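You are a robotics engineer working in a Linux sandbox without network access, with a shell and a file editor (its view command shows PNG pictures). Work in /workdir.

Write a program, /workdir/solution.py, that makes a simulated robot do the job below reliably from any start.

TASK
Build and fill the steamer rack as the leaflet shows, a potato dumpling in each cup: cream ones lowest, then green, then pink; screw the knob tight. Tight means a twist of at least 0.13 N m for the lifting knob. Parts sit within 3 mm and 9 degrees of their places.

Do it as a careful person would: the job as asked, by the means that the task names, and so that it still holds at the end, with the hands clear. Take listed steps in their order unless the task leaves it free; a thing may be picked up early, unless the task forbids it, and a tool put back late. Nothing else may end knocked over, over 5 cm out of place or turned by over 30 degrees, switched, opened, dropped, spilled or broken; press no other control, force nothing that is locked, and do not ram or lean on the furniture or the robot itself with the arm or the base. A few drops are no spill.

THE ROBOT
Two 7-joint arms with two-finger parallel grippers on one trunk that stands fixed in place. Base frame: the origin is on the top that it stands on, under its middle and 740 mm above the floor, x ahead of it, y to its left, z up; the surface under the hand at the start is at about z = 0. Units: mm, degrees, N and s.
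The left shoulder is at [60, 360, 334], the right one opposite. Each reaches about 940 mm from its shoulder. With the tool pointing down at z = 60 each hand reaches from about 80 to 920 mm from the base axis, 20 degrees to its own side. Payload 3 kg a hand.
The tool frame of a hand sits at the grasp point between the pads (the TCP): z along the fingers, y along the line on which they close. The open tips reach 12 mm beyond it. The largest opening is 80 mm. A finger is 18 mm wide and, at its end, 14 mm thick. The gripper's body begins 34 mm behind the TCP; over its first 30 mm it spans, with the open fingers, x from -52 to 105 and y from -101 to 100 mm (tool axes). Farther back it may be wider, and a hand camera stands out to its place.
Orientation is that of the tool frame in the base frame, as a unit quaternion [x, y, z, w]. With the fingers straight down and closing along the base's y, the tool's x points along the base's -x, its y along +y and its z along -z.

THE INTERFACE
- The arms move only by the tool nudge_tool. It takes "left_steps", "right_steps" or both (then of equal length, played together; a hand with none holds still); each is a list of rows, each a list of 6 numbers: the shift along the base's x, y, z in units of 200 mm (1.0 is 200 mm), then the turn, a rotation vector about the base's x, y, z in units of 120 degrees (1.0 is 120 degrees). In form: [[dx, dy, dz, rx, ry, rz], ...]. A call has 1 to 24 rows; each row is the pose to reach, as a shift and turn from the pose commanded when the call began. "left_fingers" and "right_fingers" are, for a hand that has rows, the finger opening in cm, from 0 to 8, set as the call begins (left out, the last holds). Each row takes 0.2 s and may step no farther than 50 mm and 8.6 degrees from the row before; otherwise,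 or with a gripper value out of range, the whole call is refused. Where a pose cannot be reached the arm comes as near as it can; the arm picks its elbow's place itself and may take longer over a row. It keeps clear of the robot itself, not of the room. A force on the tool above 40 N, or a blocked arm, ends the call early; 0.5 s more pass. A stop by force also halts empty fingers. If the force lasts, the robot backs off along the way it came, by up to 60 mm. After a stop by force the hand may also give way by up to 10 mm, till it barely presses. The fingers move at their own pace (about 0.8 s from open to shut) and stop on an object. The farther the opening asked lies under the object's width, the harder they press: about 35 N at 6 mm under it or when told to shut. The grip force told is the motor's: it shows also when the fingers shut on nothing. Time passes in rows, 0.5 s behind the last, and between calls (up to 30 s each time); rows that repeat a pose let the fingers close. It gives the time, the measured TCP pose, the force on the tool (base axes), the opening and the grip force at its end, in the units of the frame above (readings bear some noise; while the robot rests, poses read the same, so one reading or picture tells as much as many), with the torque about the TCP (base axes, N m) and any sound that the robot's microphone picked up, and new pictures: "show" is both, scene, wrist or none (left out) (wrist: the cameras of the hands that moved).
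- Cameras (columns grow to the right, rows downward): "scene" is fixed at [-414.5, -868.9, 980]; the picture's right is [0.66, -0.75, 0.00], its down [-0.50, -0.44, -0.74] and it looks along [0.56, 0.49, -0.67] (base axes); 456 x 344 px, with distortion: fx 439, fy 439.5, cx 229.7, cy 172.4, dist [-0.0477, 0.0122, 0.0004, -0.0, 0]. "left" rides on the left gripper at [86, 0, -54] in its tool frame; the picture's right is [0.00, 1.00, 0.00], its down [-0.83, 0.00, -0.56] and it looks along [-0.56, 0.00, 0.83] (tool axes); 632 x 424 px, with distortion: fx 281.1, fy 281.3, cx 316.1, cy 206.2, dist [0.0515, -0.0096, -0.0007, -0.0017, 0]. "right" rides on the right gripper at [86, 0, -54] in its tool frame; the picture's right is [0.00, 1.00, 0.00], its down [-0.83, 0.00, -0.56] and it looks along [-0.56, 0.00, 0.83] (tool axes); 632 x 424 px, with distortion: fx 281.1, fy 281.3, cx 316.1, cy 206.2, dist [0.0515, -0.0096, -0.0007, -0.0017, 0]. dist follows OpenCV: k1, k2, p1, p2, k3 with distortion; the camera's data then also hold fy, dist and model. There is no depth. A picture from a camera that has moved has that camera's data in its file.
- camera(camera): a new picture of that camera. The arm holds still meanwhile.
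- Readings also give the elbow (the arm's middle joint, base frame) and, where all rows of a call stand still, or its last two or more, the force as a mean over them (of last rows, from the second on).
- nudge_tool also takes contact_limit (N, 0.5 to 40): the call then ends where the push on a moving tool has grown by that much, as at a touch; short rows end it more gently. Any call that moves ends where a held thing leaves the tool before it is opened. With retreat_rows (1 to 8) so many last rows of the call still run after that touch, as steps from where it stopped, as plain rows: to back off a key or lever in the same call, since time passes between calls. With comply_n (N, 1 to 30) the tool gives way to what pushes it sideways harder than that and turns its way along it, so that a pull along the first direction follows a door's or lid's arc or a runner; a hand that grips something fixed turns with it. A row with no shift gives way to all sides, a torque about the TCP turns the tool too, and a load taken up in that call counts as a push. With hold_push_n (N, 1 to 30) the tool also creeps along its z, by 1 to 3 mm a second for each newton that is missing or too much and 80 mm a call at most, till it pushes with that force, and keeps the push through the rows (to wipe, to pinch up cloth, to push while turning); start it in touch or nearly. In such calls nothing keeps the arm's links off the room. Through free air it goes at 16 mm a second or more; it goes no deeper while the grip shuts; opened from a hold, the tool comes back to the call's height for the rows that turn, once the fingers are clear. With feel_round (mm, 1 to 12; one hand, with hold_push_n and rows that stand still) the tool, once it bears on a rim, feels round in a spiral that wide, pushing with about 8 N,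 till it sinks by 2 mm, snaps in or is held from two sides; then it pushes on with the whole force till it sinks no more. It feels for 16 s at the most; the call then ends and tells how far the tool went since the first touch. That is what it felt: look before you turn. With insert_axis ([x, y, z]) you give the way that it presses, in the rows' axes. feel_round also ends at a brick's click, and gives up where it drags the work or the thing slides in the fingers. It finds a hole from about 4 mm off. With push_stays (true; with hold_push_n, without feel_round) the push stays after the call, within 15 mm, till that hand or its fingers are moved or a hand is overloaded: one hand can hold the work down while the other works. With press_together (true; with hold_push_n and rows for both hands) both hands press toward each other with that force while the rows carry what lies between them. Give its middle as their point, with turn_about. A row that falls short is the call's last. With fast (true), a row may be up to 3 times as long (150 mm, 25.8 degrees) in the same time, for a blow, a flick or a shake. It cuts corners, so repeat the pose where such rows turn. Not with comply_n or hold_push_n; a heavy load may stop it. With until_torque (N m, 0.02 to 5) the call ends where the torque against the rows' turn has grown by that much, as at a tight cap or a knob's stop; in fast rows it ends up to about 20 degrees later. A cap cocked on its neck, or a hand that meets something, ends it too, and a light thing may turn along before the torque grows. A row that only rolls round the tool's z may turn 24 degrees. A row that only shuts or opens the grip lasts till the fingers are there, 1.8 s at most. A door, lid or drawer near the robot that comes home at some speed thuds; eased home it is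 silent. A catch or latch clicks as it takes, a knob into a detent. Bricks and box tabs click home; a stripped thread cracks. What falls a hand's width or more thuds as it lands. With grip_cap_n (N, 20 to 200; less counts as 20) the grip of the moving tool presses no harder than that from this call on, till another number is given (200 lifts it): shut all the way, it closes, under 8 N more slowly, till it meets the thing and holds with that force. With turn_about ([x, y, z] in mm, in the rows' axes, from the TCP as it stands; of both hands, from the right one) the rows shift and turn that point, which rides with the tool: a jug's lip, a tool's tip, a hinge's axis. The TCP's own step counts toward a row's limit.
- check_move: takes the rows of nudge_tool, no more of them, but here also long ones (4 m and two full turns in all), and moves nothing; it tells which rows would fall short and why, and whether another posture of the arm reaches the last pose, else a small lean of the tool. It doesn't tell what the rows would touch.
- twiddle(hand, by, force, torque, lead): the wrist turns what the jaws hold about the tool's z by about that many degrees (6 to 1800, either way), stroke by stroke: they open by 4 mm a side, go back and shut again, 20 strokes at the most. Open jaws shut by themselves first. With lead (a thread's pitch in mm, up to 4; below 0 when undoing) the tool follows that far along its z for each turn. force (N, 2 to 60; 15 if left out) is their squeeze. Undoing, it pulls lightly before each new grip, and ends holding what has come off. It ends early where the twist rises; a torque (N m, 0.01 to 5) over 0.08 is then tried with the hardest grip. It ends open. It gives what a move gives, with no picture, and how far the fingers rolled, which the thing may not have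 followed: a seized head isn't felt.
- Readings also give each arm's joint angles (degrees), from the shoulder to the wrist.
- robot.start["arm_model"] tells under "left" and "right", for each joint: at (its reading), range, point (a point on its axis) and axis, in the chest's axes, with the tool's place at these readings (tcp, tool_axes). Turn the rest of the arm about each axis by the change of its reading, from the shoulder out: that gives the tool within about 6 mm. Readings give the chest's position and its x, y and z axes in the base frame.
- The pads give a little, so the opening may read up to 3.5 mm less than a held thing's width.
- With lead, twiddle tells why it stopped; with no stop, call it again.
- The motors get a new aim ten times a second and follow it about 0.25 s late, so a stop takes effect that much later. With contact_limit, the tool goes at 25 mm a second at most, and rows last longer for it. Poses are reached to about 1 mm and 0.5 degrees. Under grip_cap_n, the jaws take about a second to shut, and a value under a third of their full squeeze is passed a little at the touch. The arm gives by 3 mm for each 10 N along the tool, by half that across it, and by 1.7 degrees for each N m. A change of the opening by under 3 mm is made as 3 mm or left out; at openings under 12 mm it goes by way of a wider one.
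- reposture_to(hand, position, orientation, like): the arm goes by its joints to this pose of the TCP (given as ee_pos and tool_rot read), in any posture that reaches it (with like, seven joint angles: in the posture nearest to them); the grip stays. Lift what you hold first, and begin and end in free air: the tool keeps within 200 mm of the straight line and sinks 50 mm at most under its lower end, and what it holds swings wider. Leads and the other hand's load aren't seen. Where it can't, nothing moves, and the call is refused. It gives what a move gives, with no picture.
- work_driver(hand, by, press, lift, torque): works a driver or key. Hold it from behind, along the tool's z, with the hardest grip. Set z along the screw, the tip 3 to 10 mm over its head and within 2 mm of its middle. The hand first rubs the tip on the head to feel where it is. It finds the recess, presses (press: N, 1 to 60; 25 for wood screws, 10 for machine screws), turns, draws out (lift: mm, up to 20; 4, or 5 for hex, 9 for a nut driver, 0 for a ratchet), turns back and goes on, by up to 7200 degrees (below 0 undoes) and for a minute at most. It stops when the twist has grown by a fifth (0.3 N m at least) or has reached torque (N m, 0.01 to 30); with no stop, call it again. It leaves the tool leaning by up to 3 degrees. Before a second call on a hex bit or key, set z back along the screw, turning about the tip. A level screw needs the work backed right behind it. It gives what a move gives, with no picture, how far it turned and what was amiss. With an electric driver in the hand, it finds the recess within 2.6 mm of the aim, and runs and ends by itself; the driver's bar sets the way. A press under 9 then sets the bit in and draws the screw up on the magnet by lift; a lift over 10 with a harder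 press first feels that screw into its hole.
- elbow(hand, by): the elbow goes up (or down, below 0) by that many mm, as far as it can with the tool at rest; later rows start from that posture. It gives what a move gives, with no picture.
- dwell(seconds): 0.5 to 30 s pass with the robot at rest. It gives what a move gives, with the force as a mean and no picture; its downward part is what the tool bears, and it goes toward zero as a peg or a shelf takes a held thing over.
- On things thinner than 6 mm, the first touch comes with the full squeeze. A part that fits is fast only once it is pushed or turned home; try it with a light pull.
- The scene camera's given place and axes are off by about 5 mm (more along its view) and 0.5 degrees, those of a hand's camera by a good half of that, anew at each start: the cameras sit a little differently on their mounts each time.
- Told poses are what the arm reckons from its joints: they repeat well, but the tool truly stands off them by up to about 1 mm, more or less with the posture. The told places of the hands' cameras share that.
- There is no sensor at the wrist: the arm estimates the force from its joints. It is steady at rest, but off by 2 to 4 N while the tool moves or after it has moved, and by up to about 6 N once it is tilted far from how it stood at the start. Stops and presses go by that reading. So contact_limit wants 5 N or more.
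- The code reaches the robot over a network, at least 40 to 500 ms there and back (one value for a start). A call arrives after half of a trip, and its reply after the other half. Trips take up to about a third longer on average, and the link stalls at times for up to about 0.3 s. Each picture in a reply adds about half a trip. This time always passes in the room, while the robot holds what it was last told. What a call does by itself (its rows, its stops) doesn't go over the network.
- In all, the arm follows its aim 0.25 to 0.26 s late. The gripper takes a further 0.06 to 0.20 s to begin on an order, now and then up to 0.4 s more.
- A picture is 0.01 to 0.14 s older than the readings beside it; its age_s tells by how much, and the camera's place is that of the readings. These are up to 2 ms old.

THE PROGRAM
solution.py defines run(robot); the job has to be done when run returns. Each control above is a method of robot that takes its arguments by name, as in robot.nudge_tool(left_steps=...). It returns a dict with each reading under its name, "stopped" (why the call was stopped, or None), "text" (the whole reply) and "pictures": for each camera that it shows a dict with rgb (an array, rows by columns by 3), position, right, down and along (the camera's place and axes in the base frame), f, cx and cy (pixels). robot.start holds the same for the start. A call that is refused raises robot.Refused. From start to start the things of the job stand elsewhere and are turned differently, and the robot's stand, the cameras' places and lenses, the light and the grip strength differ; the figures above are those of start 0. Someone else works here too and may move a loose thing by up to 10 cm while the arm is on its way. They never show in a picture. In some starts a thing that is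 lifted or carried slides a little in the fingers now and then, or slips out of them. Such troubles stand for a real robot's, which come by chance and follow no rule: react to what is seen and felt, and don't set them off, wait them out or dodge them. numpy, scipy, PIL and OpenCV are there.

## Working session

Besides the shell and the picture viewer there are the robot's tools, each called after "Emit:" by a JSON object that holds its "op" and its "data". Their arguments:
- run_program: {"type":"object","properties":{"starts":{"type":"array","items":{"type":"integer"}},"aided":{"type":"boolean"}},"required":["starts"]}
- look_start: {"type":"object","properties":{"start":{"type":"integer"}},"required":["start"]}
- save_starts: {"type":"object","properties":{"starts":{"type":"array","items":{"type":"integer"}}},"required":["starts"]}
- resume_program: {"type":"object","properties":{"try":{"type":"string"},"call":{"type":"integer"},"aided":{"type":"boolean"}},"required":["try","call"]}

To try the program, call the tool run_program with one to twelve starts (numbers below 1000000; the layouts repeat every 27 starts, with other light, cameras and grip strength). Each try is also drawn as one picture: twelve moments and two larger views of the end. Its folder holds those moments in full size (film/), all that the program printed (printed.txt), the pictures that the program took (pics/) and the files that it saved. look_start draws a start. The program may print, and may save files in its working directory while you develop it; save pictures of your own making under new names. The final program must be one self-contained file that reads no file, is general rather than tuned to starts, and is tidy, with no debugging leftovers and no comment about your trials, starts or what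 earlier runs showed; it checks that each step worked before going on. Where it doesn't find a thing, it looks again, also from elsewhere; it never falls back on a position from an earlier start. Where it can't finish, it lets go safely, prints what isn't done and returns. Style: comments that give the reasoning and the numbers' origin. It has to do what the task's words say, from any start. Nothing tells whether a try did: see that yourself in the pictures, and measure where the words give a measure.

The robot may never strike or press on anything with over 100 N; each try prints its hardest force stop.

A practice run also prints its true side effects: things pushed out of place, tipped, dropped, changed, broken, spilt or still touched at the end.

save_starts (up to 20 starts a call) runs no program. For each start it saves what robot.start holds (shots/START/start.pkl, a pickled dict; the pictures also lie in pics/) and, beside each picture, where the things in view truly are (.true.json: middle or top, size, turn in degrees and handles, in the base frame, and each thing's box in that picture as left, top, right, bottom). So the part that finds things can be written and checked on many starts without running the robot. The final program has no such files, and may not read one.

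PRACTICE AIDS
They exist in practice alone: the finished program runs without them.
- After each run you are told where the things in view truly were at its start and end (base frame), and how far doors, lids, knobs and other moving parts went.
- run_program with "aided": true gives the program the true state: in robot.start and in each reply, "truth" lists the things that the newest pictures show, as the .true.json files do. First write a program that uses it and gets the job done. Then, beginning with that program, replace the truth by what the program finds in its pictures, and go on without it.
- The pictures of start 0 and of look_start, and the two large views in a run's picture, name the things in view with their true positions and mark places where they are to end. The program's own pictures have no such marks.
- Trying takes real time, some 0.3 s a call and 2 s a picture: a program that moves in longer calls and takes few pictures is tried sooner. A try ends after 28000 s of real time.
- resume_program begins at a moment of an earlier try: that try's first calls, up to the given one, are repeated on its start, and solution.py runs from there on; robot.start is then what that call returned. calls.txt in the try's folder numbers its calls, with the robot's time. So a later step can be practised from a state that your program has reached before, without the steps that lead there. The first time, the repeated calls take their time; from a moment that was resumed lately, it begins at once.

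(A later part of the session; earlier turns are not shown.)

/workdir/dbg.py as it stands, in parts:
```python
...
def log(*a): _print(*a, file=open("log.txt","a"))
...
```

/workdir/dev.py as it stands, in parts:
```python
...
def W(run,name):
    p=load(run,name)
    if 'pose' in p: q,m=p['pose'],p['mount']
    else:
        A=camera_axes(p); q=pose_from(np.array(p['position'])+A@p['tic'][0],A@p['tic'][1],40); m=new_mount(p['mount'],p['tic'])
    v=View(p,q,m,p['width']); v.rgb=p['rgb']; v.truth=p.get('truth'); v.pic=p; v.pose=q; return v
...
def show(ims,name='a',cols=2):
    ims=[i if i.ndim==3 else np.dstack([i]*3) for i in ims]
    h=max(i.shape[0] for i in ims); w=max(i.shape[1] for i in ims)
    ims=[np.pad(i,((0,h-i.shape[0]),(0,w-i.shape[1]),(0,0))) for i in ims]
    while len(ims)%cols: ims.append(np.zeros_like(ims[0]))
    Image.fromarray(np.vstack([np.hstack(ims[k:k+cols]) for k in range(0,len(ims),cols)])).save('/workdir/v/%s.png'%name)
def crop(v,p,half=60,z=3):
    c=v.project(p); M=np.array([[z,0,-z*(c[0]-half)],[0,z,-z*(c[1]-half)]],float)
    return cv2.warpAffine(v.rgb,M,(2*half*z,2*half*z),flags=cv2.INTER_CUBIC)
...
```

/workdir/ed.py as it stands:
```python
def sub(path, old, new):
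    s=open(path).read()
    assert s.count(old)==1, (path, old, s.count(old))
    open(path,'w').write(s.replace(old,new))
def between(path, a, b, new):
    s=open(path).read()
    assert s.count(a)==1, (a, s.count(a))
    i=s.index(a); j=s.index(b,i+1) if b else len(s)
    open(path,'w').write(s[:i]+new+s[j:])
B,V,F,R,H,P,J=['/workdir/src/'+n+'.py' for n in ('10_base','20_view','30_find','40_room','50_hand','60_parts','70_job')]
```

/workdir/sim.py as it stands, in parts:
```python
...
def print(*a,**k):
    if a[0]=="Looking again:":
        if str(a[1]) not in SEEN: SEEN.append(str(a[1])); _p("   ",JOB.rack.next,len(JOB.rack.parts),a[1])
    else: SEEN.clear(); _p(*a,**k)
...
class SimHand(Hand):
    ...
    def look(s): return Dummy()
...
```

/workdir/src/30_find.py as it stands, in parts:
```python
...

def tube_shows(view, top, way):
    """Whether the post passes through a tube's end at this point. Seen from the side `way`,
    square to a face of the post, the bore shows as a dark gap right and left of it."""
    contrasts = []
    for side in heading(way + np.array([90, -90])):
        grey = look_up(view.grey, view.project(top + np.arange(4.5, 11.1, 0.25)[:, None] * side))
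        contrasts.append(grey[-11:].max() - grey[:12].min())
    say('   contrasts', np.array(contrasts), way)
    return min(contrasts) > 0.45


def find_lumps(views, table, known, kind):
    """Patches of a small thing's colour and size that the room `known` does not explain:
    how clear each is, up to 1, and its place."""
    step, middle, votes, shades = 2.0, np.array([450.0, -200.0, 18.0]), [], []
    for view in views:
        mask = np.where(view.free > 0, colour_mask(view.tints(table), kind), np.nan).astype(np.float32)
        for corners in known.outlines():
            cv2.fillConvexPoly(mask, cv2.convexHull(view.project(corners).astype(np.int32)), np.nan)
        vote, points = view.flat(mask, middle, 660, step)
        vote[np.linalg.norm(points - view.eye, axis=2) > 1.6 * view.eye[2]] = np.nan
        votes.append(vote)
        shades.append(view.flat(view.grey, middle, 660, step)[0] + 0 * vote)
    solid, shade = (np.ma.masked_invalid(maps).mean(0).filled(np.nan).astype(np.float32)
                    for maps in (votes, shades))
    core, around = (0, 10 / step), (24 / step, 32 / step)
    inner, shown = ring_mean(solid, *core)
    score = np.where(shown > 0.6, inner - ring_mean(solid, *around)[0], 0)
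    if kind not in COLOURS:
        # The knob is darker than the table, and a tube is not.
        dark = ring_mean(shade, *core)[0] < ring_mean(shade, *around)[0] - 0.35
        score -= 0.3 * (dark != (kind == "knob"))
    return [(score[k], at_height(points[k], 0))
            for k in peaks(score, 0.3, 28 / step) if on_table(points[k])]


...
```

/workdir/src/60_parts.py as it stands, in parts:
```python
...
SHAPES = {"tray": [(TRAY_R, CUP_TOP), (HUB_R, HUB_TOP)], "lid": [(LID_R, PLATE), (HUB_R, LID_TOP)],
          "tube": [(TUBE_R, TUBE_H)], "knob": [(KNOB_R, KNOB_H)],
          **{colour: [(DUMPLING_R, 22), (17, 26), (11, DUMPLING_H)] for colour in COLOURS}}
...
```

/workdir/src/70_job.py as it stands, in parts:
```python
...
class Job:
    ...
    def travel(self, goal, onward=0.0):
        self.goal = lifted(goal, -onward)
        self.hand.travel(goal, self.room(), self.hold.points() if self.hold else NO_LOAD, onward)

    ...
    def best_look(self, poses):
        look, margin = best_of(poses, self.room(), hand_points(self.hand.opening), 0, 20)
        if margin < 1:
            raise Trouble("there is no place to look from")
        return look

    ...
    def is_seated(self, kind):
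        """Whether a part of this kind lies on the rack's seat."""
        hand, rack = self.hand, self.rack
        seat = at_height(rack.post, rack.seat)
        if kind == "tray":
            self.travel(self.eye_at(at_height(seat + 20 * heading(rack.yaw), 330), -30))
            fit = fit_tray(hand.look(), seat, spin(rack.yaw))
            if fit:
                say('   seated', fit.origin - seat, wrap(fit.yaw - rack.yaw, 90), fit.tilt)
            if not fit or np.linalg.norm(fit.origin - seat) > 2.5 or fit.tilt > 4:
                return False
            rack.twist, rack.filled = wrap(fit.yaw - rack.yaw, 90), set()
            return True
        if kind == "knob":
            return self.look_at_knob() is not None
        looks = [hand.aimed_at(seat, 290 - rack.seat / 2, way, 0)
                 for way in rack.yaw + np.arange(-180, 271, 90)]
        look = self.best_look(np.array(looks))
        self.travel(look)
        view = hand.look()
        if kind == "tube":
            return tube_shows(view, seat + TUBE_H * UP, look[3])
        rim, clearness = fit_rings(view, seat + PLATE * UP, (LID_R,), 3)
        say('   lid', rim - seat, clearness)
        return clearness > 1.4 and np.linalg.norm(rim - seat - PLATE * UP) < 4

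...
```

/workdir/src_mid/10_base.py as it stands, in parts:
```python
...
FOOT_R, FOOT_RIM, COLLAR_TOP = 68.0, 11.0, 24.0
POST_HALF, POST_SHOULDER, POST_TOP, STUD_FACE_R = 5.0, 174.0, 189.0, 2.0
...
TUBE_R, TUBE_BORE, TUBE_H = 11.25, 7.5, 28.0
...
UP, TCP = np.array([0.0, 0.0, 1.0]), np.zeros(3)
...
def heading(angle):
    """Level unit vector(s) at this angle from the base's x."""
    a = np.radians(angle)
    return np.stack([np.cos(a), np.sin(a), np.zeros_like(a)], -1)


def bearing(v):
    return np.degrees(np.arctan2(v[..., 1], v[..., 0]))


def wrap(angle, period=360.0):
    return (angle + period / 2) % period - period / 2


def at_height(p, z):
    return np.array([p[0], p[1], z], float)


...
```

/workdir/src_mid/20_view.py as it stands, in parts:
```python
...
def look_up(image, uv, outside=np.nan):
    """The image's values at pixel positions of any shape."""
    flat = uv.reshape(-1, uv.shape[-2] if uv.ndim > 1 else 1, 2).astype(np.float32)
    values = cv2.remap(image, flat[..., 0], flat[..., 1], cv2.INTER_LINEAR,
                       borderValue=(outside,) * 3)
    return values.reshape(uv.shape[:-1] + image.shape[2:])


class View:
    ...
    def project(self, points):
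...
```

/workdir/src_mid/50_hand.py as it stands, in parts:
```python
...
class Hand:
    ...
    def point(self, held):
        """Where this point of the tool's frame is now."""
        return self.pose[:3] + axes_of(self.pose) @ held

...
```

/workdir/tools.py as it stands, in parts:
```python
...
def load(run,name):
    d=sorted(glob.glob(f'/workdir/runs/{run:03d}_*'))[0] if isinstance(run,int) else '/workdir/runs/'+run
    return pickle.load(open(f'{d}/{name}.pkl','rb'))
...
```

```bash
cd /workdir; cat dbg.py; echo ------; cat ex23.py; echo ------; cat dev.py; echo ------; cat t71.py; echo -----; cat t72.py; echo; ls runs | tail -30 | tr '\n' ' '
```

```text
# ---- development only
import pickle
_print=print
def log(*a): _print(*a, file=open("log.txt","a"))
def print(*a): log(*a); _print(*[str(np.round(x,1) if isinstance(x,(float,np.ndarray)) else x)[:90] for x in a])
np.set_printoptions(suppress=True, precision=2, linewidth=200)
_look = Hand.look
_count = [0]
def look(self, name=None):
    r = self.robot.camera(camera=self.side); p = dict(r["pictures"][self.side])
    p.update(width=self.opening, truth=r.get("truth"), mount=self.mount, pose=self.pose, call=self.robot.n)
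    _count[0] += 1
    name = name or "%03d" % _count[0]
    pickle.dump(p, open(name + ".pkl", "wb"))
    v = View(p, self.pose, self.mount, self.opening); v.truth = r.get("truth"); v.name = name
    return v
Hand.look = look
def sh(H, tag): print(tag, H.pose, "F", H.force, "w", H.opening, H.grip)
def truth(v, k): return [t for t in v.truth if k in t["name"]]
def tr(v, *ks):
    for k in ks:
        for t in truth(v, k): print("     T", t["name"], t["centre"], t["yaw"], t["tilt"])
def prime(robot):
    s = dict(robot.dwell(seconds=0.5)); p = robot.camera(camera="right")["pictures"]["right"]
    s["pictures"] = dict(right=p, left=p); robot.start = s
class Counted:
    def __init__(s, robot): s._r = robot; s.n = 0; s.t = 0; s.start = robot.start; s.Refused = robot.Refused
    def __getattr__(s, k):
        f = getattr(s._r, k)
        def g(**a):
            s.n += 1; r = f(**a)
            if isinstance(r, dict) and k != "check_move":
                x = {q: v for q, v in r.items() if not q.startswith(("left", "right", "chest", "stopped in", "stops so", "hardest")) and q not in ("t", "taken", "text", "pictures", "truth", "fingers rolled", "strokes") and v is not None}
                if x and not (list(x) == ["stopped"] and "contact_limit" in a and "force" in x["stopped"]): log("  !", s.n, k, r.get("t"), str(x)[:260])
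                if "t" in r: s.t = r["t"]
                if "right_elbow" in r:
                    s.last = r
                    open("arm.txt", "a").write(" ".join("%.3f" % v for v in [s.n, s.t, *r["right_ee_pos"], *r["right_tool_rot"], *r["right_joint angles"], *r["right_elbow"], r["right_width"], r["right_grasp_force"], *r["right_wrist_force"]]) + "\n")
            elif k == "check_move" and "fall short" in r["text"]: open("refused.txt", "a").write("%d %s\n" % (s.n, r["text"][:700].replace("\n", " ")))
            return r
        return g
def keep(job, k, n):
    import copy
    st = dict(table=job.table, leaflet=job.leaflet, board=job.board, things=[t.__dict__ for t in job.things], rack=job.rack.__dict__, mount=job.hand.mount, yaw=job.hand.pose[3])
    pickle.dump(st, open("state%02d.pkl" % k, "wb"))
def restore(robot, st):
    prime(robot); job = Job(robot)
    job.table, job.leaflet, job.board = st["table"], st["leaflet"], st["board"]
    job.shunned=[]; job.things = [Thing(**{k:v for k,v in t.items() if k!="shifted"}) for t in st["things"]]; job.rack.__dict__.update(st["rack"])
    job.hand.mount = st["mount"]; job.hand.pose[3] = st["yaw"] + wrap(job.hand.pose[3] - st["yaw"])
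    return job
def say(*a): log(*[np.round(x,2) if isinstance(x,(float,np.floating)) else {k:round(float(v),1) for k,v in x.items()} if isinstance(x,dict) else x for x in a])
import time
_k=[0]
def mark(job):
    keep(job,_k[0],0); log('#',_k[0],job.rack.next,'call',job.robot.n,'pic',_count[0],'t',job.robot.t,'cpu',int(time.process_time())); _k[0]+=1
_run=run
def run(robot): _run(Counted(robot))
------
_nudge=Hand.nudge; _take=Job.take; DROP=dict(job=None,left=None)
def take(self,thing,grip):
    DROP['job']=self; DROP['left']=None; k='d' if thing.kind in COLOURS else thing.kind
    if DROP['budget'][k]>0 and DROP['rng'].random()<DROP['p'][k]:
        DROP['budget'][k]-=1; DROP['left']=int(DROP['rng'].choice([3,4,8,10,12,15,18,22,26]))
    _take(self,thing,grip)
Job.take=take
def nudge(self,poses,opening=None,**o):
    job=DROP['job']
    if job and job.hold and DROP['left'] is not None and not job.threaded and opening is None and not o:
        if DROP['left']<=len(poses):
            _nudge(self,list(poses[:DROP['left']])); DROP['left']=None
            log('DROP',job.hold.thing.kind,self.pose,'post',job.rack.post); _nudge(self,[self.pose]*3,opening=job.wide+6); job.hold=None
            return 'a held thing left the tool (test)'
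        DROP['left']-=len(poses)
    return _nudge(self,poses,opening,**o)
Hand.nudge=nudge
_inspect=Job.inspect
def inspect(self,thing):
    r=_inspect(self,thing); T=self.robot.camera(camera='right').get('truth') or []
    T=[t for t in T if apart(t['centre'],thing.at)<25 and ('dumpling' in t['name'] or 'tube' in t['name'] or 'knob' in t['name'])]
    log('     ->',r,thing.at,'true',*[(t['name'][:6],t['centre'],t['tilt']) for t in T]); return r
Job.inspect=inspect
_run2=run
def run(robot):
    DROP.update(rng=np.random.default_rng(int(abs(robot.start['left_ee_pos'][0])*10)+1),budget=dict(tube=2,knob=2,d=3,lid=1,tray=1),p=dict(tube=0.6,knob=0.7,d=0.3,lid=0.5,tray=0.2))
    _run2(robot)
------
import glob, pickle, os, sys
from tools import load, save, plane
exec(''.join(open(f).read() for f in sorted(glob.glob('/workdir/src/[0-9]*.py'))))
np.set_printoptions(suppress=True,precision=2,linewidth=170)
def camera_axes(p): return Rotation.from_matrix(np.column_stack([p["right"], p["down"], p["along"]])).as_matrix()
def new_mount(m,tic):
    return np.r_[tic[1].T@(m[:3]-tic[0]),Rotation.from_matrix(tic[1].T@turned(m[3:])).as_rotvec(degrees=True)]
R7=['007_start%d'%s for s in (29,34,39,44,49)]
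def u8(a,lo,hi): return (np.clip((np.nan_to_num(a)-lo)/(hi-lo),0,1)*255).astype(np.uint8)
def W(run,name):
    p=load(run,name)
    if 'pose' in p: q,m=p['pose'],p['mount']
    else:
        A=camera_axes(p); q=pose_from(np.array(p['position'])+A@p['tic'][0],A@p['tic'][1],40); m=new_mount(p['mount'],p['tic'])
    v=View(p,q,m,p['width']); v.rgb=p['rgb']; v.truth=p.get('truth'); v.pic=p; v.pose=q; return v
from PIL import Image
def show(ims,name='a',cols=2):
    ims=[i if i.ndim==3 else np.dstack([i]*3) for i in ims]
    h=max(i.shape[0] for i in ims); w=max(i.shape[1] for i in ims)
    ims=[np.pad(i,((0,h-i.shape[0]),(0,w-i.shape[1]),(0,0))) for i in ims]
    while len(ims)%cols: ims.append(np.zeros_like(ims[0]))
    Image.fromarray(np.vstack([np.hstack(ims[k:k+cols]) for k in range(0,len(ims),cols)])).save('/workdir/v/%s.png'%name)
def crop(v,p,half=60,z=3):
    c=v.project(p); M=np.array([[z,0,-z*(c[0]-half)],[0,z,-z*(c[1]-half)]],float)
    return cv2.warpAffine(v.rgb,M,(2*half*z,2*half*z),flags=cv2.INTER_CUBIC)
say=print
def offline(run,k,pic,yaw=None):
    """A Job without a robot, at state k, with the hand where it took this picture."""
    st=pickle.load(open('/workdir/runs/%s/state%02d.pkl'%(run,k),'rb')); job=Job.__new__(Job)
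    job.table,job.leaflet,job.board=st['table'],st['leaflet'],st['board']; job.shunned=[]; job.rack_in_doubt=False; job.hold=None
    job.things=[Thing(**{k:v for k,v in t.items() if k!="shifted"}) for t in st['things']]; job.rack=Rack(); job.rack.__dict__.update(st['rack'])
    h=job.hand=Hand.__new__(Hand); h.mount=new_mount(st['mount'],st['tic']) if 'tic' in st else st['mount']; v=W(run,pic)
    h.pose=pose_from(v.tcp,v.tool_axes,st['yaw'] if yaw is None else yaw); h.opening=v.pic['width']
    return job
------
exec(open('dev.py').read())
import re
def cases(pattern,kinds):
    out=[]
    for d in sorted(glob.glob('runs/'+pattern)):
        L=open(d+'/log.txt').read().split('\n')
        for i,l in enumerate(L):
            m=re.match(r'   inspected (\w+) \[(.*?)\] \[(.*?)\] (\S+) (\S+) (\d+) (\d+) (\d+)',l)
            if m and m[1] in kinds:
                mid=np.array(m[2].split(),float); out.append(dict(run=d[5:],kind=m[1],mid=mid,guess=mid-np.array(m[3].split(),float),tilt=float(m[4]),clear=float(m[5]),pics=m.groups()[5:],ok='True' in L[i+1],truth=L[i+1].split('true')[-1]))
    return out
if __name__=='__main__':
    C=cases('045*',['knob']); ims=[]; last=None; n=0
    for k,c in enumerate(C):
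        if not c['ok'] or last is not None and last['run']==c['run'] and apart(last['mid'],c['mid'])<2.5: continue
        last=c
        for p in c['pics']:
            v=W(c['run'],p); im=crop(v,c['mid'],50,1).copy(); im=(255*(im/255.)**0.55).astype(np.uint8)
            if p==c['pics'][0]: cv2.putText(im,'%d:%d'%(k,c['tilt']),(1,11),0,0.4,(255,255,0),1)
            ims.append(im)
    print(len(C),len(ims)//3); show(ims,cols=15)
-----
exec(open('t71.py').read().split("if __name__")[0])
C=cases('045*',['knob'])
LAB={**dict.fromkeys([0,8,11,14,18,33,45,47,54,68,69,72,80,93,100,106,110,116,137,160,162,169,180,185,187],0),**dict.fromkeys([2,4,49,174,176],180),**dict.fromkeys([6,51,52,95,178,179],58),**dict.fromkeys([70,101,107,111,135,141,145],90)}
K=[dict(C[k],lab=t,k=k,views=[W(C[k]['run'],p) for p in C[k]['pics']]) for k,t in LAB.items()]
def terms(c,middle,frame):
    out=np.zeros(3); body=skin('knob')
    for view,(du,dv) in zip(c['views'],c['fine']):
        def rise(points,count):
            pixels,normals=outline_of(view.project(points@frame.T+middle),count)
            return look_up(du,pixels[None],0)*normals[:,:1]+look_up(dv,pixels[None],0)*normals[:,1:]
        out[0]+=np.sqrt(np.linalg.norm(rise(body,48),axis=2)).mean(1)[0]
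        cos=frame[:,2]@(view.eye-middle)/np.linalg.norm(view.eye-middle)
        if cos<-0.1:
            w=np.sort(rise(ring(3.2,-14,16),16)[...,0])[:,:10]; out[1]+=(np.sign(w)*np.sqrt(abs(w))).mean(1)[0]/2
        if cos>0.1: out[2]+=np.sqrt(np.linalg.norm(rise(ring(14.5,14,30),32),axis=2)).mean(1)[0]
    return out
if __name__=='__main__':
  for c in K[int(sys.argv[1])::int(sys.argv[2])]:
    c['fine']=[np.gradient(blur(np.dstack([v.grey/2,tints_of(v.log)]),1.2),axis=(1,0)) for v in c['views']]
    res=[]
    for tilt in (0,58,90,120,180):
        best=None
        for b in range(0,360,45) if 0<tilt<180 else [0]:
            def placed(x):
                f=spin(b+10*x[2])@turned([0,tilt,0]); return at_height(c['mid'][:2]+x[:2],-(skin('knob')@f[2]).min()),f
            fit=minimize(lambda x:-terms(c,*placed(x))[:2].sum(),np.zeros(3),method='Nelder-Mead',options={'initial_simplex':2*np.eye(4,3),'xatol':0.2,'fatol':1e-3})
            if best is None or fit.fun<best[0]: best=(fit.fun,terms(c,*placed(fit.x)))
        res.append(best[1])
    print('%3d %3d'%(c['k'],c['lab']),' | '.join('%.2f %5.2f %.2f'%tuple(r) for r in res))

042_start96 042_start97 042_start98 042_start99 043_start109 043_start111 043_start112 043_start113 043_start115 043_start119 043_start122 043_start124 043_start127 043_start128 043_start132 043_start134 044_start109 044_start122 044_start128 044_start54 044_start58 044_start59 044_start60 044_start64 045_start109 045_start111 045_start113 045_start115 045_start127 045_start134 
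```

```bash
cd /workdir; cat t59.py; echo ------; cat t67.py; echo ------; cat t63.py; echo -----; cat lg.sh; cat t70.py
```

```text
exec(open('dev.py').read())
CASES=[]
for d in sorted(glob.glob('runs/044_*')):
    run=d.split('/')[1]; idx=pickle.load(open(d+'/index.pkl','rb'))
    table=[c for c in idx if c['kind']=='survey'][0]['table']
    for c in idx:
        if c['kind']!='survey': c.update(run=run,table=table); CASES.append(c)
if __name__=='__main__':
    ims=[]; 
    want=sys.argv[1].split(','); lo,hi=float(sys.argv[2]),float(sys.argv[3]); n=int(sys.argv[4])
    sel=[c for c in CASES if c['kind'] in want and lo<=c['truth']['tilt']<=hi and len(c['pics'])==3][:n]
    for c in sel:
        for p in c['pics']:
            v=W(c['run'],p); im=crop(v,np.array(c['truth']['centre']),60,2).copy()
            cv2.putText(im,'%s %s %d'%(c['run'][9:],p,c['truth']['tilt']),(3,14),0,0.5,(255,255,0),1); ims.append(im)
        print(c['run'],c['kind'],c['truth']['centre'],c['truth']['size'],c['truth']['yaw'],c['truth']['tilt'])
    show(ims,cols=6)
------
exec(open('t59.py').read().split("if __name__")[0])
import time
rng=np.random.default_rng(0); part=int(sys.argv[1]); rows=[]
for c in [c for c in CASES if len(c['pics'])==3][part::2]:
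    vs=[W(c['run'],p) for p in c['pics']]; C=np.array(c['truth']['centre'],float); t0=time.time(); kind=c['kind']
    if kind=='lid': continue
    m,a,s=fit_outline(vs,kind,at_height(C,16)+np.r_[rng.uniform(-7,7,2),0]); dt=time.time()-t0
    t=tilt_of(a); T=c['truth']['tilt']
    if kind!='knob': t,T=min(t,180-t),min(T,180-T)
    f=fit_outline(vs,kind,at_height(C,16)+60*heading(rng.uniform(0,360)))[2] if len(rows)%2==0 else np.nan
    rows.append((kind,t-T,np.linalg.norm(m-C),s,f,dt,T,c['run'][9:]+':'+c['pics'][0]))
pickle.dump(rows,open('t67_%d.pkl'%part,'wb'))
------
exec(open('t62.py').read().split("if __name__")[0])
L=[]
def say(*a): L.append(a)
for n,c in list(enumerate(SUR))[int(sys.argv[1])::int(sys.argv[2])]:
    vs=[W(c['run'],p) for p in c['pics']]; L.clear()
    job=Job.__new__(Job); job.things=[]; job.board=list(c['board']); job.rack=Rack(); job.leaflet=c['leaflet']; job.table=c['table']; job.shunned=[]; job.rack_in_doubt=False; job.mirages=[]; job.ready=False
    job.take_stock(vs); job.add_lumps(vs,-9); s=''
    for a in L:
        for sc,at in zip(a[3::2],a[4::2]):
            d=min(apart(at,p) for k,p in c['things'] if k==a[1]) if any(k==a[1] for k,p in c['things']) else 999
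            s+=' %s%s %.2f/%d'%('*'*(a[2]<0),a[1][:2],sc,d)
    print(n,c['run'][9:],s,{k[:2]:job.unseen(k) for k in SHAPES if job.unseen(k)})
-----
#!/bin/bash
# lg.sh RUN [width]: condensed log
f=runs/$1/log.txt; [ -f $f ] || f=runs/$1/printed.txt
grep -v "{'taken'\|{\"right joints\|{\"left joints" $f | sed "s/; the commanded pose.*//; s/  */ /g" | cut -c1-${2:-150}
exec(open('dev.py').read())
run=sys.argv[1]; ims=[]
for a in sys.argv[2:]:
    p,*xyz=a.split(':'); v=W(run,p)
    im=crop(v,np.array(list(map(float,xyz[:3]))),80,2).copy() if xyz else cv2.resize(v.rgb,(477,320))
    cv2.putText(im,p,(3,14),0,0.5,(255,255,0),1); ims.append(im)
show(ims,cols=3 if not xyz else 4)
```

```bash
cd /workdir; ./lg.sh 045_start109 150 | grep -v "^ *\(stud\|wiggled\|rings\|in hand\|lowest\|lowered\|margins\|plan\|dots\|low dots\|placed\|grip\|seen\|post\)" | head -90
```

```text
 lumps knob 0.8 0.98 [ 452. -242. 0.]
 lumps knob 0.8 0.99 [ 448. -244. 0.]
# 0 tray call 30 pic 9 t 41.5 cpu 10
 inspected knob [ 445.79 -244.39 17.91] [-2.21 -0.39 1.91] 116.25 3.21 010 011 012
 -> True [ 445.79 -244.39 0. ] true
 stand [ 320.11 -204.1 0. ] [ 352.58 -177.18 0. ] 31.44 2.23 [ 320.11 -204.1 168. 90.56 -25. 0. ] 8.0
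# 1 tray call 63 pic 16 t 94.2 cpu 15
 inspected knob [ 447.11 -246.41 13.81] [ 1.32 -2.02 -2.19] 6.91 3.28 017 018 019
 -> True [ 447.11 -246.41 0. ] true
 regrip knob [ 447.11 -246.41 0. ] [0. 0. 1.] [ 449.33 -244.19 20.48 45. -52. 0. ] 6.0
DROP knob [ 448.9 -244.4 46.1 44.91 -52.38 -0.33] post [ 354.08 -177.48 0. ]
Looking again: a move was cut short: a held thing left the tool (test)
# 2 tray call 89 pic 19 t 145.5 cpu 20
 lumps knob 0.8 0.98 [ 494. -190. 0.]
# 3 tray call 114 pic 27 t 171.0 cpu 26
 inspected knob [ 493.33 -192.48 13.91] [-0.67 -2.48 -2.09] 179.19 5.41 028 029 030
 -> True [ 493.33 -192.48 0. ] true
 inspected knob [ 493.39 -192.46 13.8 ] [ 0.07 0.02 -2.2 ] 179.35 5.36 031 032 033
 -> True [ 493.39 -192.46 0. ] true
 regrip knob [ 493.39 -192.46 0. ] [-0. -0.01 -1. ] [ 493.26 -193.06 21.16 77.44 35. 0. ] 6.0
 aside [ 493.32 -436.41 0. ] 66.08 [ 494.18 -443.95 18.87 -85. -52. 0. ] 10.76
DROP knob [ 493.9 -276.9 126.3 23.22 6.12 0.15] post [ 354.38 -177.68 0. ]
 ! 151 nudge_tool 248.3 {'heard': 'thud'}
Looking again: a move was cut short: a held thing left the tool (test)
# 4 tray call 151 pic 33 t 248.3 cpu 40
 lumps knob 0.8 1.0 [ 484. -382. 0.]
 lumps cream 0.8 0.98 [ 238. -624. 0.]
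 lumps green 0.8 1.0 [ 222. -556. 0.]
# 5 tray call 176 pic 41 t 274.4 cpu 46
 inspected knob [ 487.13 -382.06 13.84] [ 3.13 -0.06 -2.16] 179.62 5.63 042 043 044
 -> True [ 487.13 -382.06 0. ] true
 inspected cream [ 237.18 -620.7 24.9 ] [-0.82 3.3 8.9 ] 10.68 3.31 045 046 047
 -> True [ 237.18 -620.7 10. ] true ('plain ', [238.0, -621.0, 25.0], 0)
 inspected green [ 223.89 -553.81 24.52] [1.89 2.19 8.52] 8.16 2.58 048 049 050
 -> True [ 223.89 -553.81 10. ] true ('spinac', [224.0, -554.0, 25.0], 0)
 inspected knob [ 487.24 -381.94 13.76] [ 0.11 0.12 -2.24] 178.91 5.54 051 052 053
 -> True [ 487.24 -381.94 0. ] true
 regrip knob [ 487.24 -381.94 0. ] [ 0.01 0.02 -1. ] [ 486.96 -382.48 21.27 62.81 35. 0. ] 6.0
 aside [ 614.42 -561.79 0. ] 87.62 [ 617.67 -567.41 18.75 -60. -52. 0. ] 11.0
# 6 tray call 243 pic 53 t 407.4 cpu 64
 inspected knob [ 620.97 -570.58 15.8 ] [ 6.23 -8.49 -0.2 ] 58.13 3.74 054 055 056
 -> True [ 620.97 -570.58 0. ] true
 inspected knob [ 621.22 -570.61 15.64] [ 0.25 -0.03 -0.36] 58.03 3.48 057 058 059
 -> True [ 621.22 -570.61 0. ] true
 regrip knob [ 621.22 -570.61 0. ] [-0.43 0.73 0.53] [ 621.31 -570.76 20.63 -59.58 5. 0. ] 6.0
 aside [ 614.42 -561.79 0. ] 87.62 [ 616.87 -565.39 17.26 -60. -52. 0. ] 11.0
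# 7 tray call 284 pic 59 t 484.2 cpu 73
 inspected knob [ 613.86 -561.49 13.35] [-0.51 0.3 -2.65] 1.47 3.25 060 061 062
 -> True [ 613.86 -561.49 0. ] true
DROP tray [266. -27.9 56.9 92.47 -45.33 0.24] post [ 354.08 -177.48 0. ]
Looking again: a move was cut short: a held thing left the tool (test)
# 8 tray call 317 pic 66 t 533.8 cpu 80
 lumps knob 0.8 0.61 [142. 420. 0.]
 lumps knob 0.8 0.99 [ 618. -556. 0.]
# 9 tray call 351 pic 77 t 572.1 cpu 92
 inspected knob [ 613.89 -561.29 13.63] [-4.11 -5.29 -2.37] 1.08 3.3 078 079 080
 -> True [ 613.89 -561.29 0. ] true
 seated [ 0.29 -0.21 -0.03] -2.15 0.02
# 10 tube call 400 pic 89 t 655.1 cpu 99
DROP tube [ 190.8 -203.1 57.7 109.8 -37.94 0. ] post [ 354.13 -177.45 0. ]
Looking again: a move was cut short: a held thing left the tool (test)
# 11 tube call 414 pic 90 t 677.9 cpu 101
 cups set() set() []
 contrasts [0.63 0.53] 122.05
 lumps knob 0.8 0.62 [142. 422. 0.]
 lumps knob 0.8 1.0 [ 616. -558. 0.]
# 12 cream call 449 pic 101 t 719.4 cpu 113
 inspected tube [ 192.61 -207.29 13.25] [ 0.25 1.43 -2.75] 5.7 5.17 102 103 104
 -> True [ 192.61 -207.29 0. ] true ('spacer', [192.0, -208.0, 14.0], 0)
 inspected knob [ 613.91 -561.22 13.25] [-2.09 -3.22 -2.75] 1.08 3.29 105 106 107
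 -> True [ 613.91 -561.22 0. ] true
# 13 cream call 503 pic 112 t 818.0 cpu 124
# 14 cream call 535 pic 117 t 871.1 cpu 128
# 15 cream call 562 pic 122 t 915.1 cpu 132
 loose 36.85 37.3 0.5
 cups {0, 1, 2, 3} {0, 1, 2, 3} []
# 16 tray call 602 pic 128 t 981.8 cpu 135
 seated [ -0.16 -0.24 -13.95] 0.18 0.06
Looking again: the tray is not on its seat
# 17 tray call 644 pic 138 t 1039.2 cpu 138
 cups set() set() []
 lumps knob 0.8 0.83 [ 424. -138. 0.]
 lumps cream 0.8
 lumps knob 0.8 1.0 [ 618. -556. 0.]
 lumps cream 0.8
 lumps knob 0.8 1.0 [ 618. -556. 0.]
 lumps cream 0.8
 lumps knob 0.8 1.0 [ 616. -558. 0.]
 lumps cream 0.8 0.31 [ 608. -220. 0.]
 lumps cream -inf 0.31 [ 608. -220. 0.]
```

```bash
cd /workdir; for r in runs/04[2345]*; do grep -h "contrasts" $r/log.txt | awk '{gsub(/[\[\]]/," "); m=($2<$3)?$2:$3; printf "%.2f ", m}'; echo -n "| "; done | fold -w 200 | head -20; echo; cat > t73.py <<'E'
exec(open('dev.py').read())
run='045_start109'
ims=[]
for p in ['094','095','096']:
    v=W(run,p); ims.append(crop(v,np.array([354,-177.5,70.]),60,3)); print(p,v.pose)
show(ims,cols=3)
E
python t73.py
```

```text
2.04 2.72 2.17 | 1.34 1.34 1.16 | 2.56 2.75 2.74 | 1.44 2.47 1.97 | 1.35 1.69 1.70 | 2.06 2.88 2.82 | 1.42 1.31 0.75 | 1.36 1.14 1.43 | 2.85 1.95 2.91 | 1.60 | 1.82 1.73 1.11 | 1.23 1.27 0.56 | 0.22 1
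.32 1.55 2.04 | 2.05 1.49 1.50 | 2.08 2.73 2.95 | 1.76 1.67 0.26 | 1.99 2.43 2.19 | 0.36 2.26 2.28 2.68 | 1.27 2.16 1.57 | 1.27 1.13 0.98 | 1.35 1.47 1.15 | 2.37 1.89 2.72 | 1.34 1.26 1.26 | 2.28 2.62
 2.56 | | | | | | | | | 0.53 | 1.95 0.34 1.68 1.47 | 1.57 | 0.36 0.39 2.58 | 1.82 2.21 1.86 | 0.35 0.47 | 
094 [ 352.1  -118.    181.4    64.79  -24.89    0.21]
095 [ 386.4  -228.2   207.4   122.1    -0.09   -0.31]
096 [ 454.5  -430.2   323.5    -0.04  -38.17    0.23]
```

View /workdir/v/a.png

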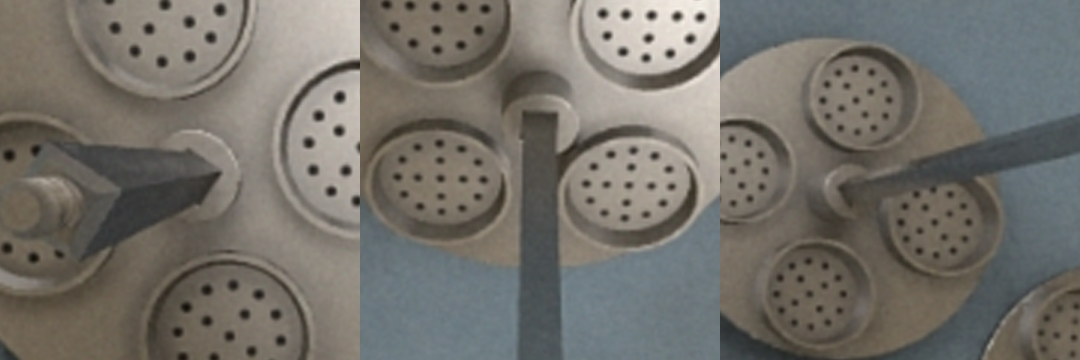

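```bash
cd /workdir; cat > t74.py <<'E'
exec(open('dev.py').read())
import re
def tube_cases(pattern):
    out=[]
    for d in sorted(glob.glob('runs/'+pattern)):
        if not os.path.exists(d+'/log.txt'): continue
        L=open(d+'/log.txt').read().split('\n'); run=d[5:]
        marks=[(i,int(l.split()[1]),int(l.split()[6])) for i,l in enumerate(L) if l.startswith('# ') and len(l.split())>7]
        for i,l in enumerate(L):
            m=re.match(r'   contrasts \[(.*?)\] (\S+)',l)
            if not m: continue
            a=[x for x in marks if x[0]<i][-1]; b=[x for x in marks if x[0]>i]
            if not b: continue
            b=b[0]; way=float(m[2])
            st=pickle.load(open(d+'/state%02d.pkl'%b[1],'rb')); parts=pickle.load(open(d+'/state%02d.pkl'%a[1],'rb'))['rack']['parts']
            for p in range(b[2],a[2],-1):
                q=load(run,'%03d'%p)
                if 'pose' in q and abs(q['pose'][4])<1 and abs(wrap(q['pose'][3]-way))<1:
                    seat=COLLAR_TOP+sum(SHAPES[k][-1][1] for k in parts)
                    out.append(dict(run=run,pic='%03d'%p,way=way,c=np.array(m[1].split(),float).min(),top=at_height(st['rack']['post'],seat+TUBE_H),yaw=st['rack']['yaw'])); break
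    return out
if __name__=='__main__':
    C=tube_cases('04[0-5]*'); pickle.dump(C,open('t74.pkl','wb')); C.sort(key=lambda c:c['c']); ims=[]
    for c in C[:24]:
        v=W(c['run'],c['pic']); im=crop(v,c['top'],40,2).copy(); cv2.putText(im,'%s %.2f'%(c['run'][9:],c['c']),(2,12),0,0.45,(255,255,0),1); ims.append(im)
    print(len(C)); show(ims,cols=8)
E
python t74.py
```

```text
86
```

View /workdir/v/a.png

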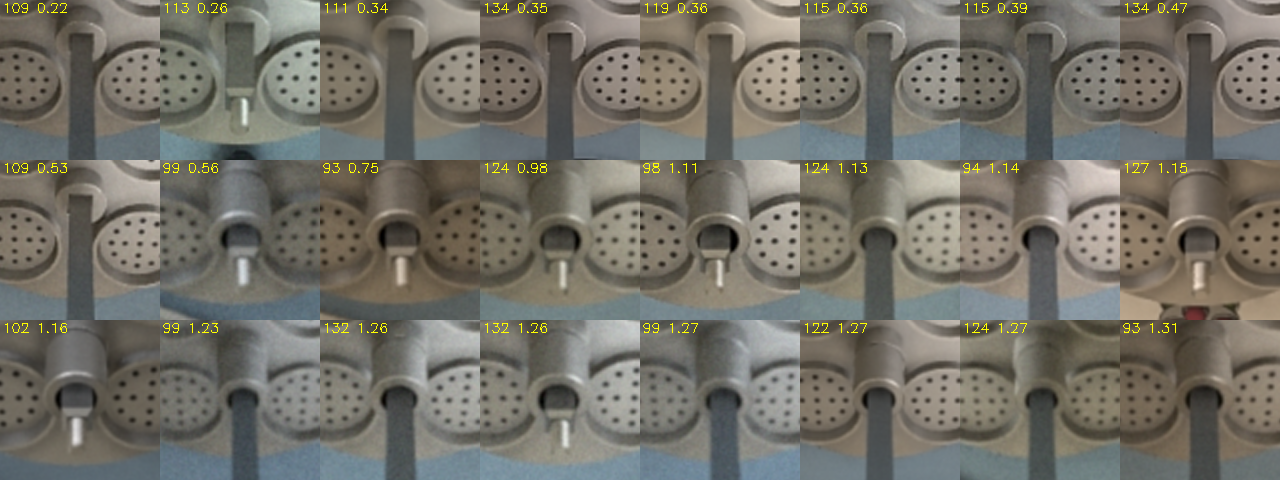

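```bash
cd /workdir; cat > t75.py <<'E'
exec(open('dev.py').read())
C=pickle.load(open('t74.pkl','rb')); C.sort(key=lambda c:c['c']); rows=[]
for k,c in enumerate(C):
    v=W(c['run'],c['pic']); top=c['top']; way=c['way']
    near=heading(bearing(v.eye-top)); side=np.cross(UP,near)
    g=lambda p: look_up(v.grey,v.project(p))
    across=np.linspace(-2,2,5)[:,None]*side
    face=np.median(g(top+POST_HALF*near+3*UP+across))
    rim=np.median(g(top+9.4*near+across))
    wall=np.median(g((top+TUBE_R*near+across)[:,None]-np.arange(2,12,2)[:,None]*UP))
    gaps=[g(top+np.arange(4.5,7.6,0.25)[:,None]*s).min() for s in (side,-side)]
    rows.append([c['c'],rim-face,wall-face,face-min(gaps),face-max(gaps)])
rows=np.array(rows); print(rows[:9]); print(); print(np.percentile(rows[9:],[0,3,10,50,100],axis=0)); print(rows[9:12])
E
python t75.py
```

```text
[[ 0.22 -0.02 -0.02  0.17 -0.12]
 [ 0.26 -0.03 -0.06  0.14  0.01]
 [ 0.34 -0.02 -0.02  0.2   0.03]
 [ 0.35 -0.03 -0.03  0.07  0.02]
 [ 0.36 -0.01 -0.    0.2  -0.01]
 [ 0.36 -0.04 -0.01  0.24  0.05]
 [ 0.39  0.    0.01  0.18  0.04]
 [ 0.47 -0.02 -0.02  0.13  0.01]
 [ 0.53 -0.01 -0.01  0.08  0.02]]

[[0.56 0.18 0.42 0.53 0.16]
 [1.02 0.22 0.45 0.61 0.25]
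 [1.2  0.43 0.5  0.97 0.35]
 [1.76 0.59 0.58 1.97 0.94]
 [2.95 0.8  0.74 2.63 2.45]]
[[0.56 0.43 0.6  1.58 0.22]
 [0.75 0.18 0.53 2.   0.38]
 [0.98 0.53 0.57 2.06 0.35]]
```

```bash
cd /workdir; python - <<'E'
from ed import *
between(F,'def tube_shows(','def find_lumps(','''def tube_shows(view, top):
    """Whether the post passes through a tube's end at this point. Seen square to a face of
    the post, the tube's wall is brighter than the face above it by 0.4 or more."""
    near = heading(bearing(view.eye - top))
    across = top + np.outer(np.linspace(-2, 2, 5), np.cross(UP, near))
    face, wall = (np.median(look_up(view.grey, view.project(across + out * near + dz * UP)))
                  for out, dz in ((POST_HALF, 3), (TUBE_R, -6)))
    say('   wall', wall - face)
    return wall - face > 0.2


''')
sub(J,'''        look = self.best_look(np.array(looks))
        self.travel(look)
        view = hand.look()
        if kind == "tube":
            return tube_shows(view, seat + TUBE_H * UP, look[3])''','''        self.travel(self.best_look(np.array(looks)))
        view = hand.look()
        if kind == "tube":
            return tube_shows(view, seat + TUBE_H * UP)''')
E
cat > t75b.py <<'E'
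exec(open('dev.py').read())
C=pickle.load(open('t74.pkl','rb')); C.sort(key=lambda c:c['c']); L=[]
def say(*a): L.append(a[1])
for c in C: tube_shows(W(c['run'],c['pic']),c['top'])
print(np.array(L[:9]),np.sort(L[9:])[:6])
E
python t75b.py; ./lg.sh 045_start111 150 | grep -v "^ *\(stud\|wiggled\|rings\|in hand\|lowest\|lowered\|margins\|dots\|low dots\|grip\|post\|lumps knob\|inspected knob\|-> True.*true$\)" | awk '/pink/ {f=1} f' | head -70
```

```text
[-0.02 -0.04 -0.01 -0.03  0.01  0.    0.03 -0.01  0.  ] [0.41 0.42 0.42 0.42 0.45 0.47]
# 31 pink call 1068 pic 221 t 1634.8 cpu 179
 plan 0 [ 350.11 -431.45 10. ] [ 349.52 -431.6 33.06 15. -25. 0. ] [ 394.9 -160.84 145.38 60. -25. 0. ]
 seen pink [ 350.94 -431.33 10. ] [0.83 0.11 0. ] 0.0
 placed [-0.41 0.32 17.8 ]
# 32 pink call 1101 pic 226 t 1683.6 cpu 183
 plan 3 [ 261.1 -388.09 10. ] [ 261.68 -388.3 33.22 -20. -35. 0. ] [ 425.15 -220.74 145.69 -15. -35. 0. ]
 seen pink [ 261.73 -388.55 10. ] [ 0.63 -0.46 0. ] 0.0
 NO DOTS
 placed [-0.16 -0.54 17.8 ]
# 33 pink call 1126 pic 231 t 1721.4 cpu 186
 plan 1 [ 281.5 -453.02 10. ] [ 282.12 -452.96 33.22 5. -35. 0. ] [ 334.63 -189.13 145.69 120. -35. 0. ]
 seen pink [ 282.79 -453.25 10. ] [ 1.28 -0.23 0. ] 0.0
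 loose 36.99 37.5 0.4
 ! 1152 nudge_tool 1763.5 {'heard': 'thud'}
Looking again: the pink dumpling is not in the fingers as it was
# 34 pink call 1154 pic 234 t 1766.5 cpu 188
 cups {0, 3} {0, 3} []
# 35 pink call 1177 pic 242 t 1787.8 cpu 192
 inspected pink [ 175.83 -402.38 16. ] [0. 0. 0.] 0.0 0
 -> False [ 175.83 -402.38 0. ] true ('beet d', [183.0, -404.0, 24.0], 0)
Looking again: the pink dumpling is not where it seemed to be
# 36 pink call 1178 pic 242 t 1787.8 cpu 192
 cups {0, 3} {0, 3} []
 lumps pink 0.8 0.7 [ 178. -404. 0.]
# 37 pink call 1208 pic 252 t 1822.7 cpu 203
 inspected pink [ 176.3 -401.94 16. ] [0. 0. 0.] 0.0 0
 -> False [ 176.3 -401.94 0. ] true ('beet d', [183.0, -404.0, 24.0], 0)
 inspected pink [ 110.45 -523.79 15.82] [ 2.37 0.41 -0.18] 4.24 4.3 253 254 255
 -> True [ 110.45 -523.79 0. ] true ('beet d', [111.0, -524.0, 15.0], 180)
 plan 2 [ 110.45 -523.79 0. ] [ 111.17 -525.79 22.99 -70. -45. 0. ] [ 364.38 -251.44 145.55 -70. -45. 0. ]
 seen pink [ 110.39 -523.95 0. ] [-0.06 -0.15 0. ] 0.0
 NO DOTS
 placed [ 0.03 0.75 17.8 ]
# 38 pink call 1259 pic 263 t 1906.2 cpu 211
Looking again: no loose pink dumpling is in sight
# 39 pink call 1259 pic 263 t 1906.2 cpu 211
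 cups {0, 2, 3} {0, 2, 3} []
 lumps pink 0.8 0.35 [ 178. -406. 0.]
 lumps pink 0.8 0.36 [ 178. -406. 0.]
 lumps pink 0.8 0.36 [ 178. -406. 0.]
 lumps pink 0.8 0.36 [ 178. -406. 0.]
 lumps pink -inf 0.36 [ 178. -406. 0.]
# 40 pink call 1305 pic 278 t 1969.7 cpu 244
 inspected pink [ 178. -406. 16.] [0. 0. 0.] 0.0 0
 -> False [ 178. -406. 0.] true ('beet d', [183.0, -404.0, 24.0], 0)
Looking again: no loose pink dumpling is in sight
# 41 pink call 1320 pic 281 t 2004.1 cpu 247
 cups {0, 2, 3} {0, 2, 3} []
 lumps pink 0.8 0.1 [ 180. -404. 0.]
 lumps pink 0.8 0.07 [ 178. -406. 0.]
 lumps pink 0.8 0.07 [ 178. -406. 0.]
 lumps pink 0.8 0.06 [ 178. -406. 0.]
 lumps pink -inf 0.06 [ 178. -406. 0.]
# 42 pink call 1365 pic 296 t 2070.7 cpu 286
 inspected pink [ 178. -406. 16.] [0. 0. 0.] 0.0 0
 -> False [ 178. -406. 0.] true ('beet d', [183.0, -404.0, 24.0], 0)
Looking again: no loose pink dumpling is in sight
# 43 pink call 1380 pic 299 t 2110.9 cpu 290
 cups {0, 2, 3} {0, 2, 3} []
 lumps pink 0.8 -0.25 [ 178. -406. 0.]
 lumps pink 0.8 -0.25 [ 178. -406. 0.]
 lumps pink 0.8 -0.25 [ 178. -406. 0.]
 lumps pink 0.8 -0.24 [ 178. -406. 0.]
 lumps pink -inf -0.24 [ 178. -406. 0.]
# 44 pink call 1425 pic 314 t 2180.0 cpu 328
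 inspected pink [ 178. -406. 16.] [0. 0. 0.] 0.0 0
 -> False [ 178. -406. 0.] true ('beet d', [183.0, -404.0, 24.0], 0)
Looking again: no loose pink dumpling is in sight
# 45 pink call 1441 pic 317 t 2217.1 cpu 331
 cups {0, 2, 3} {0, 2, 3} []
```

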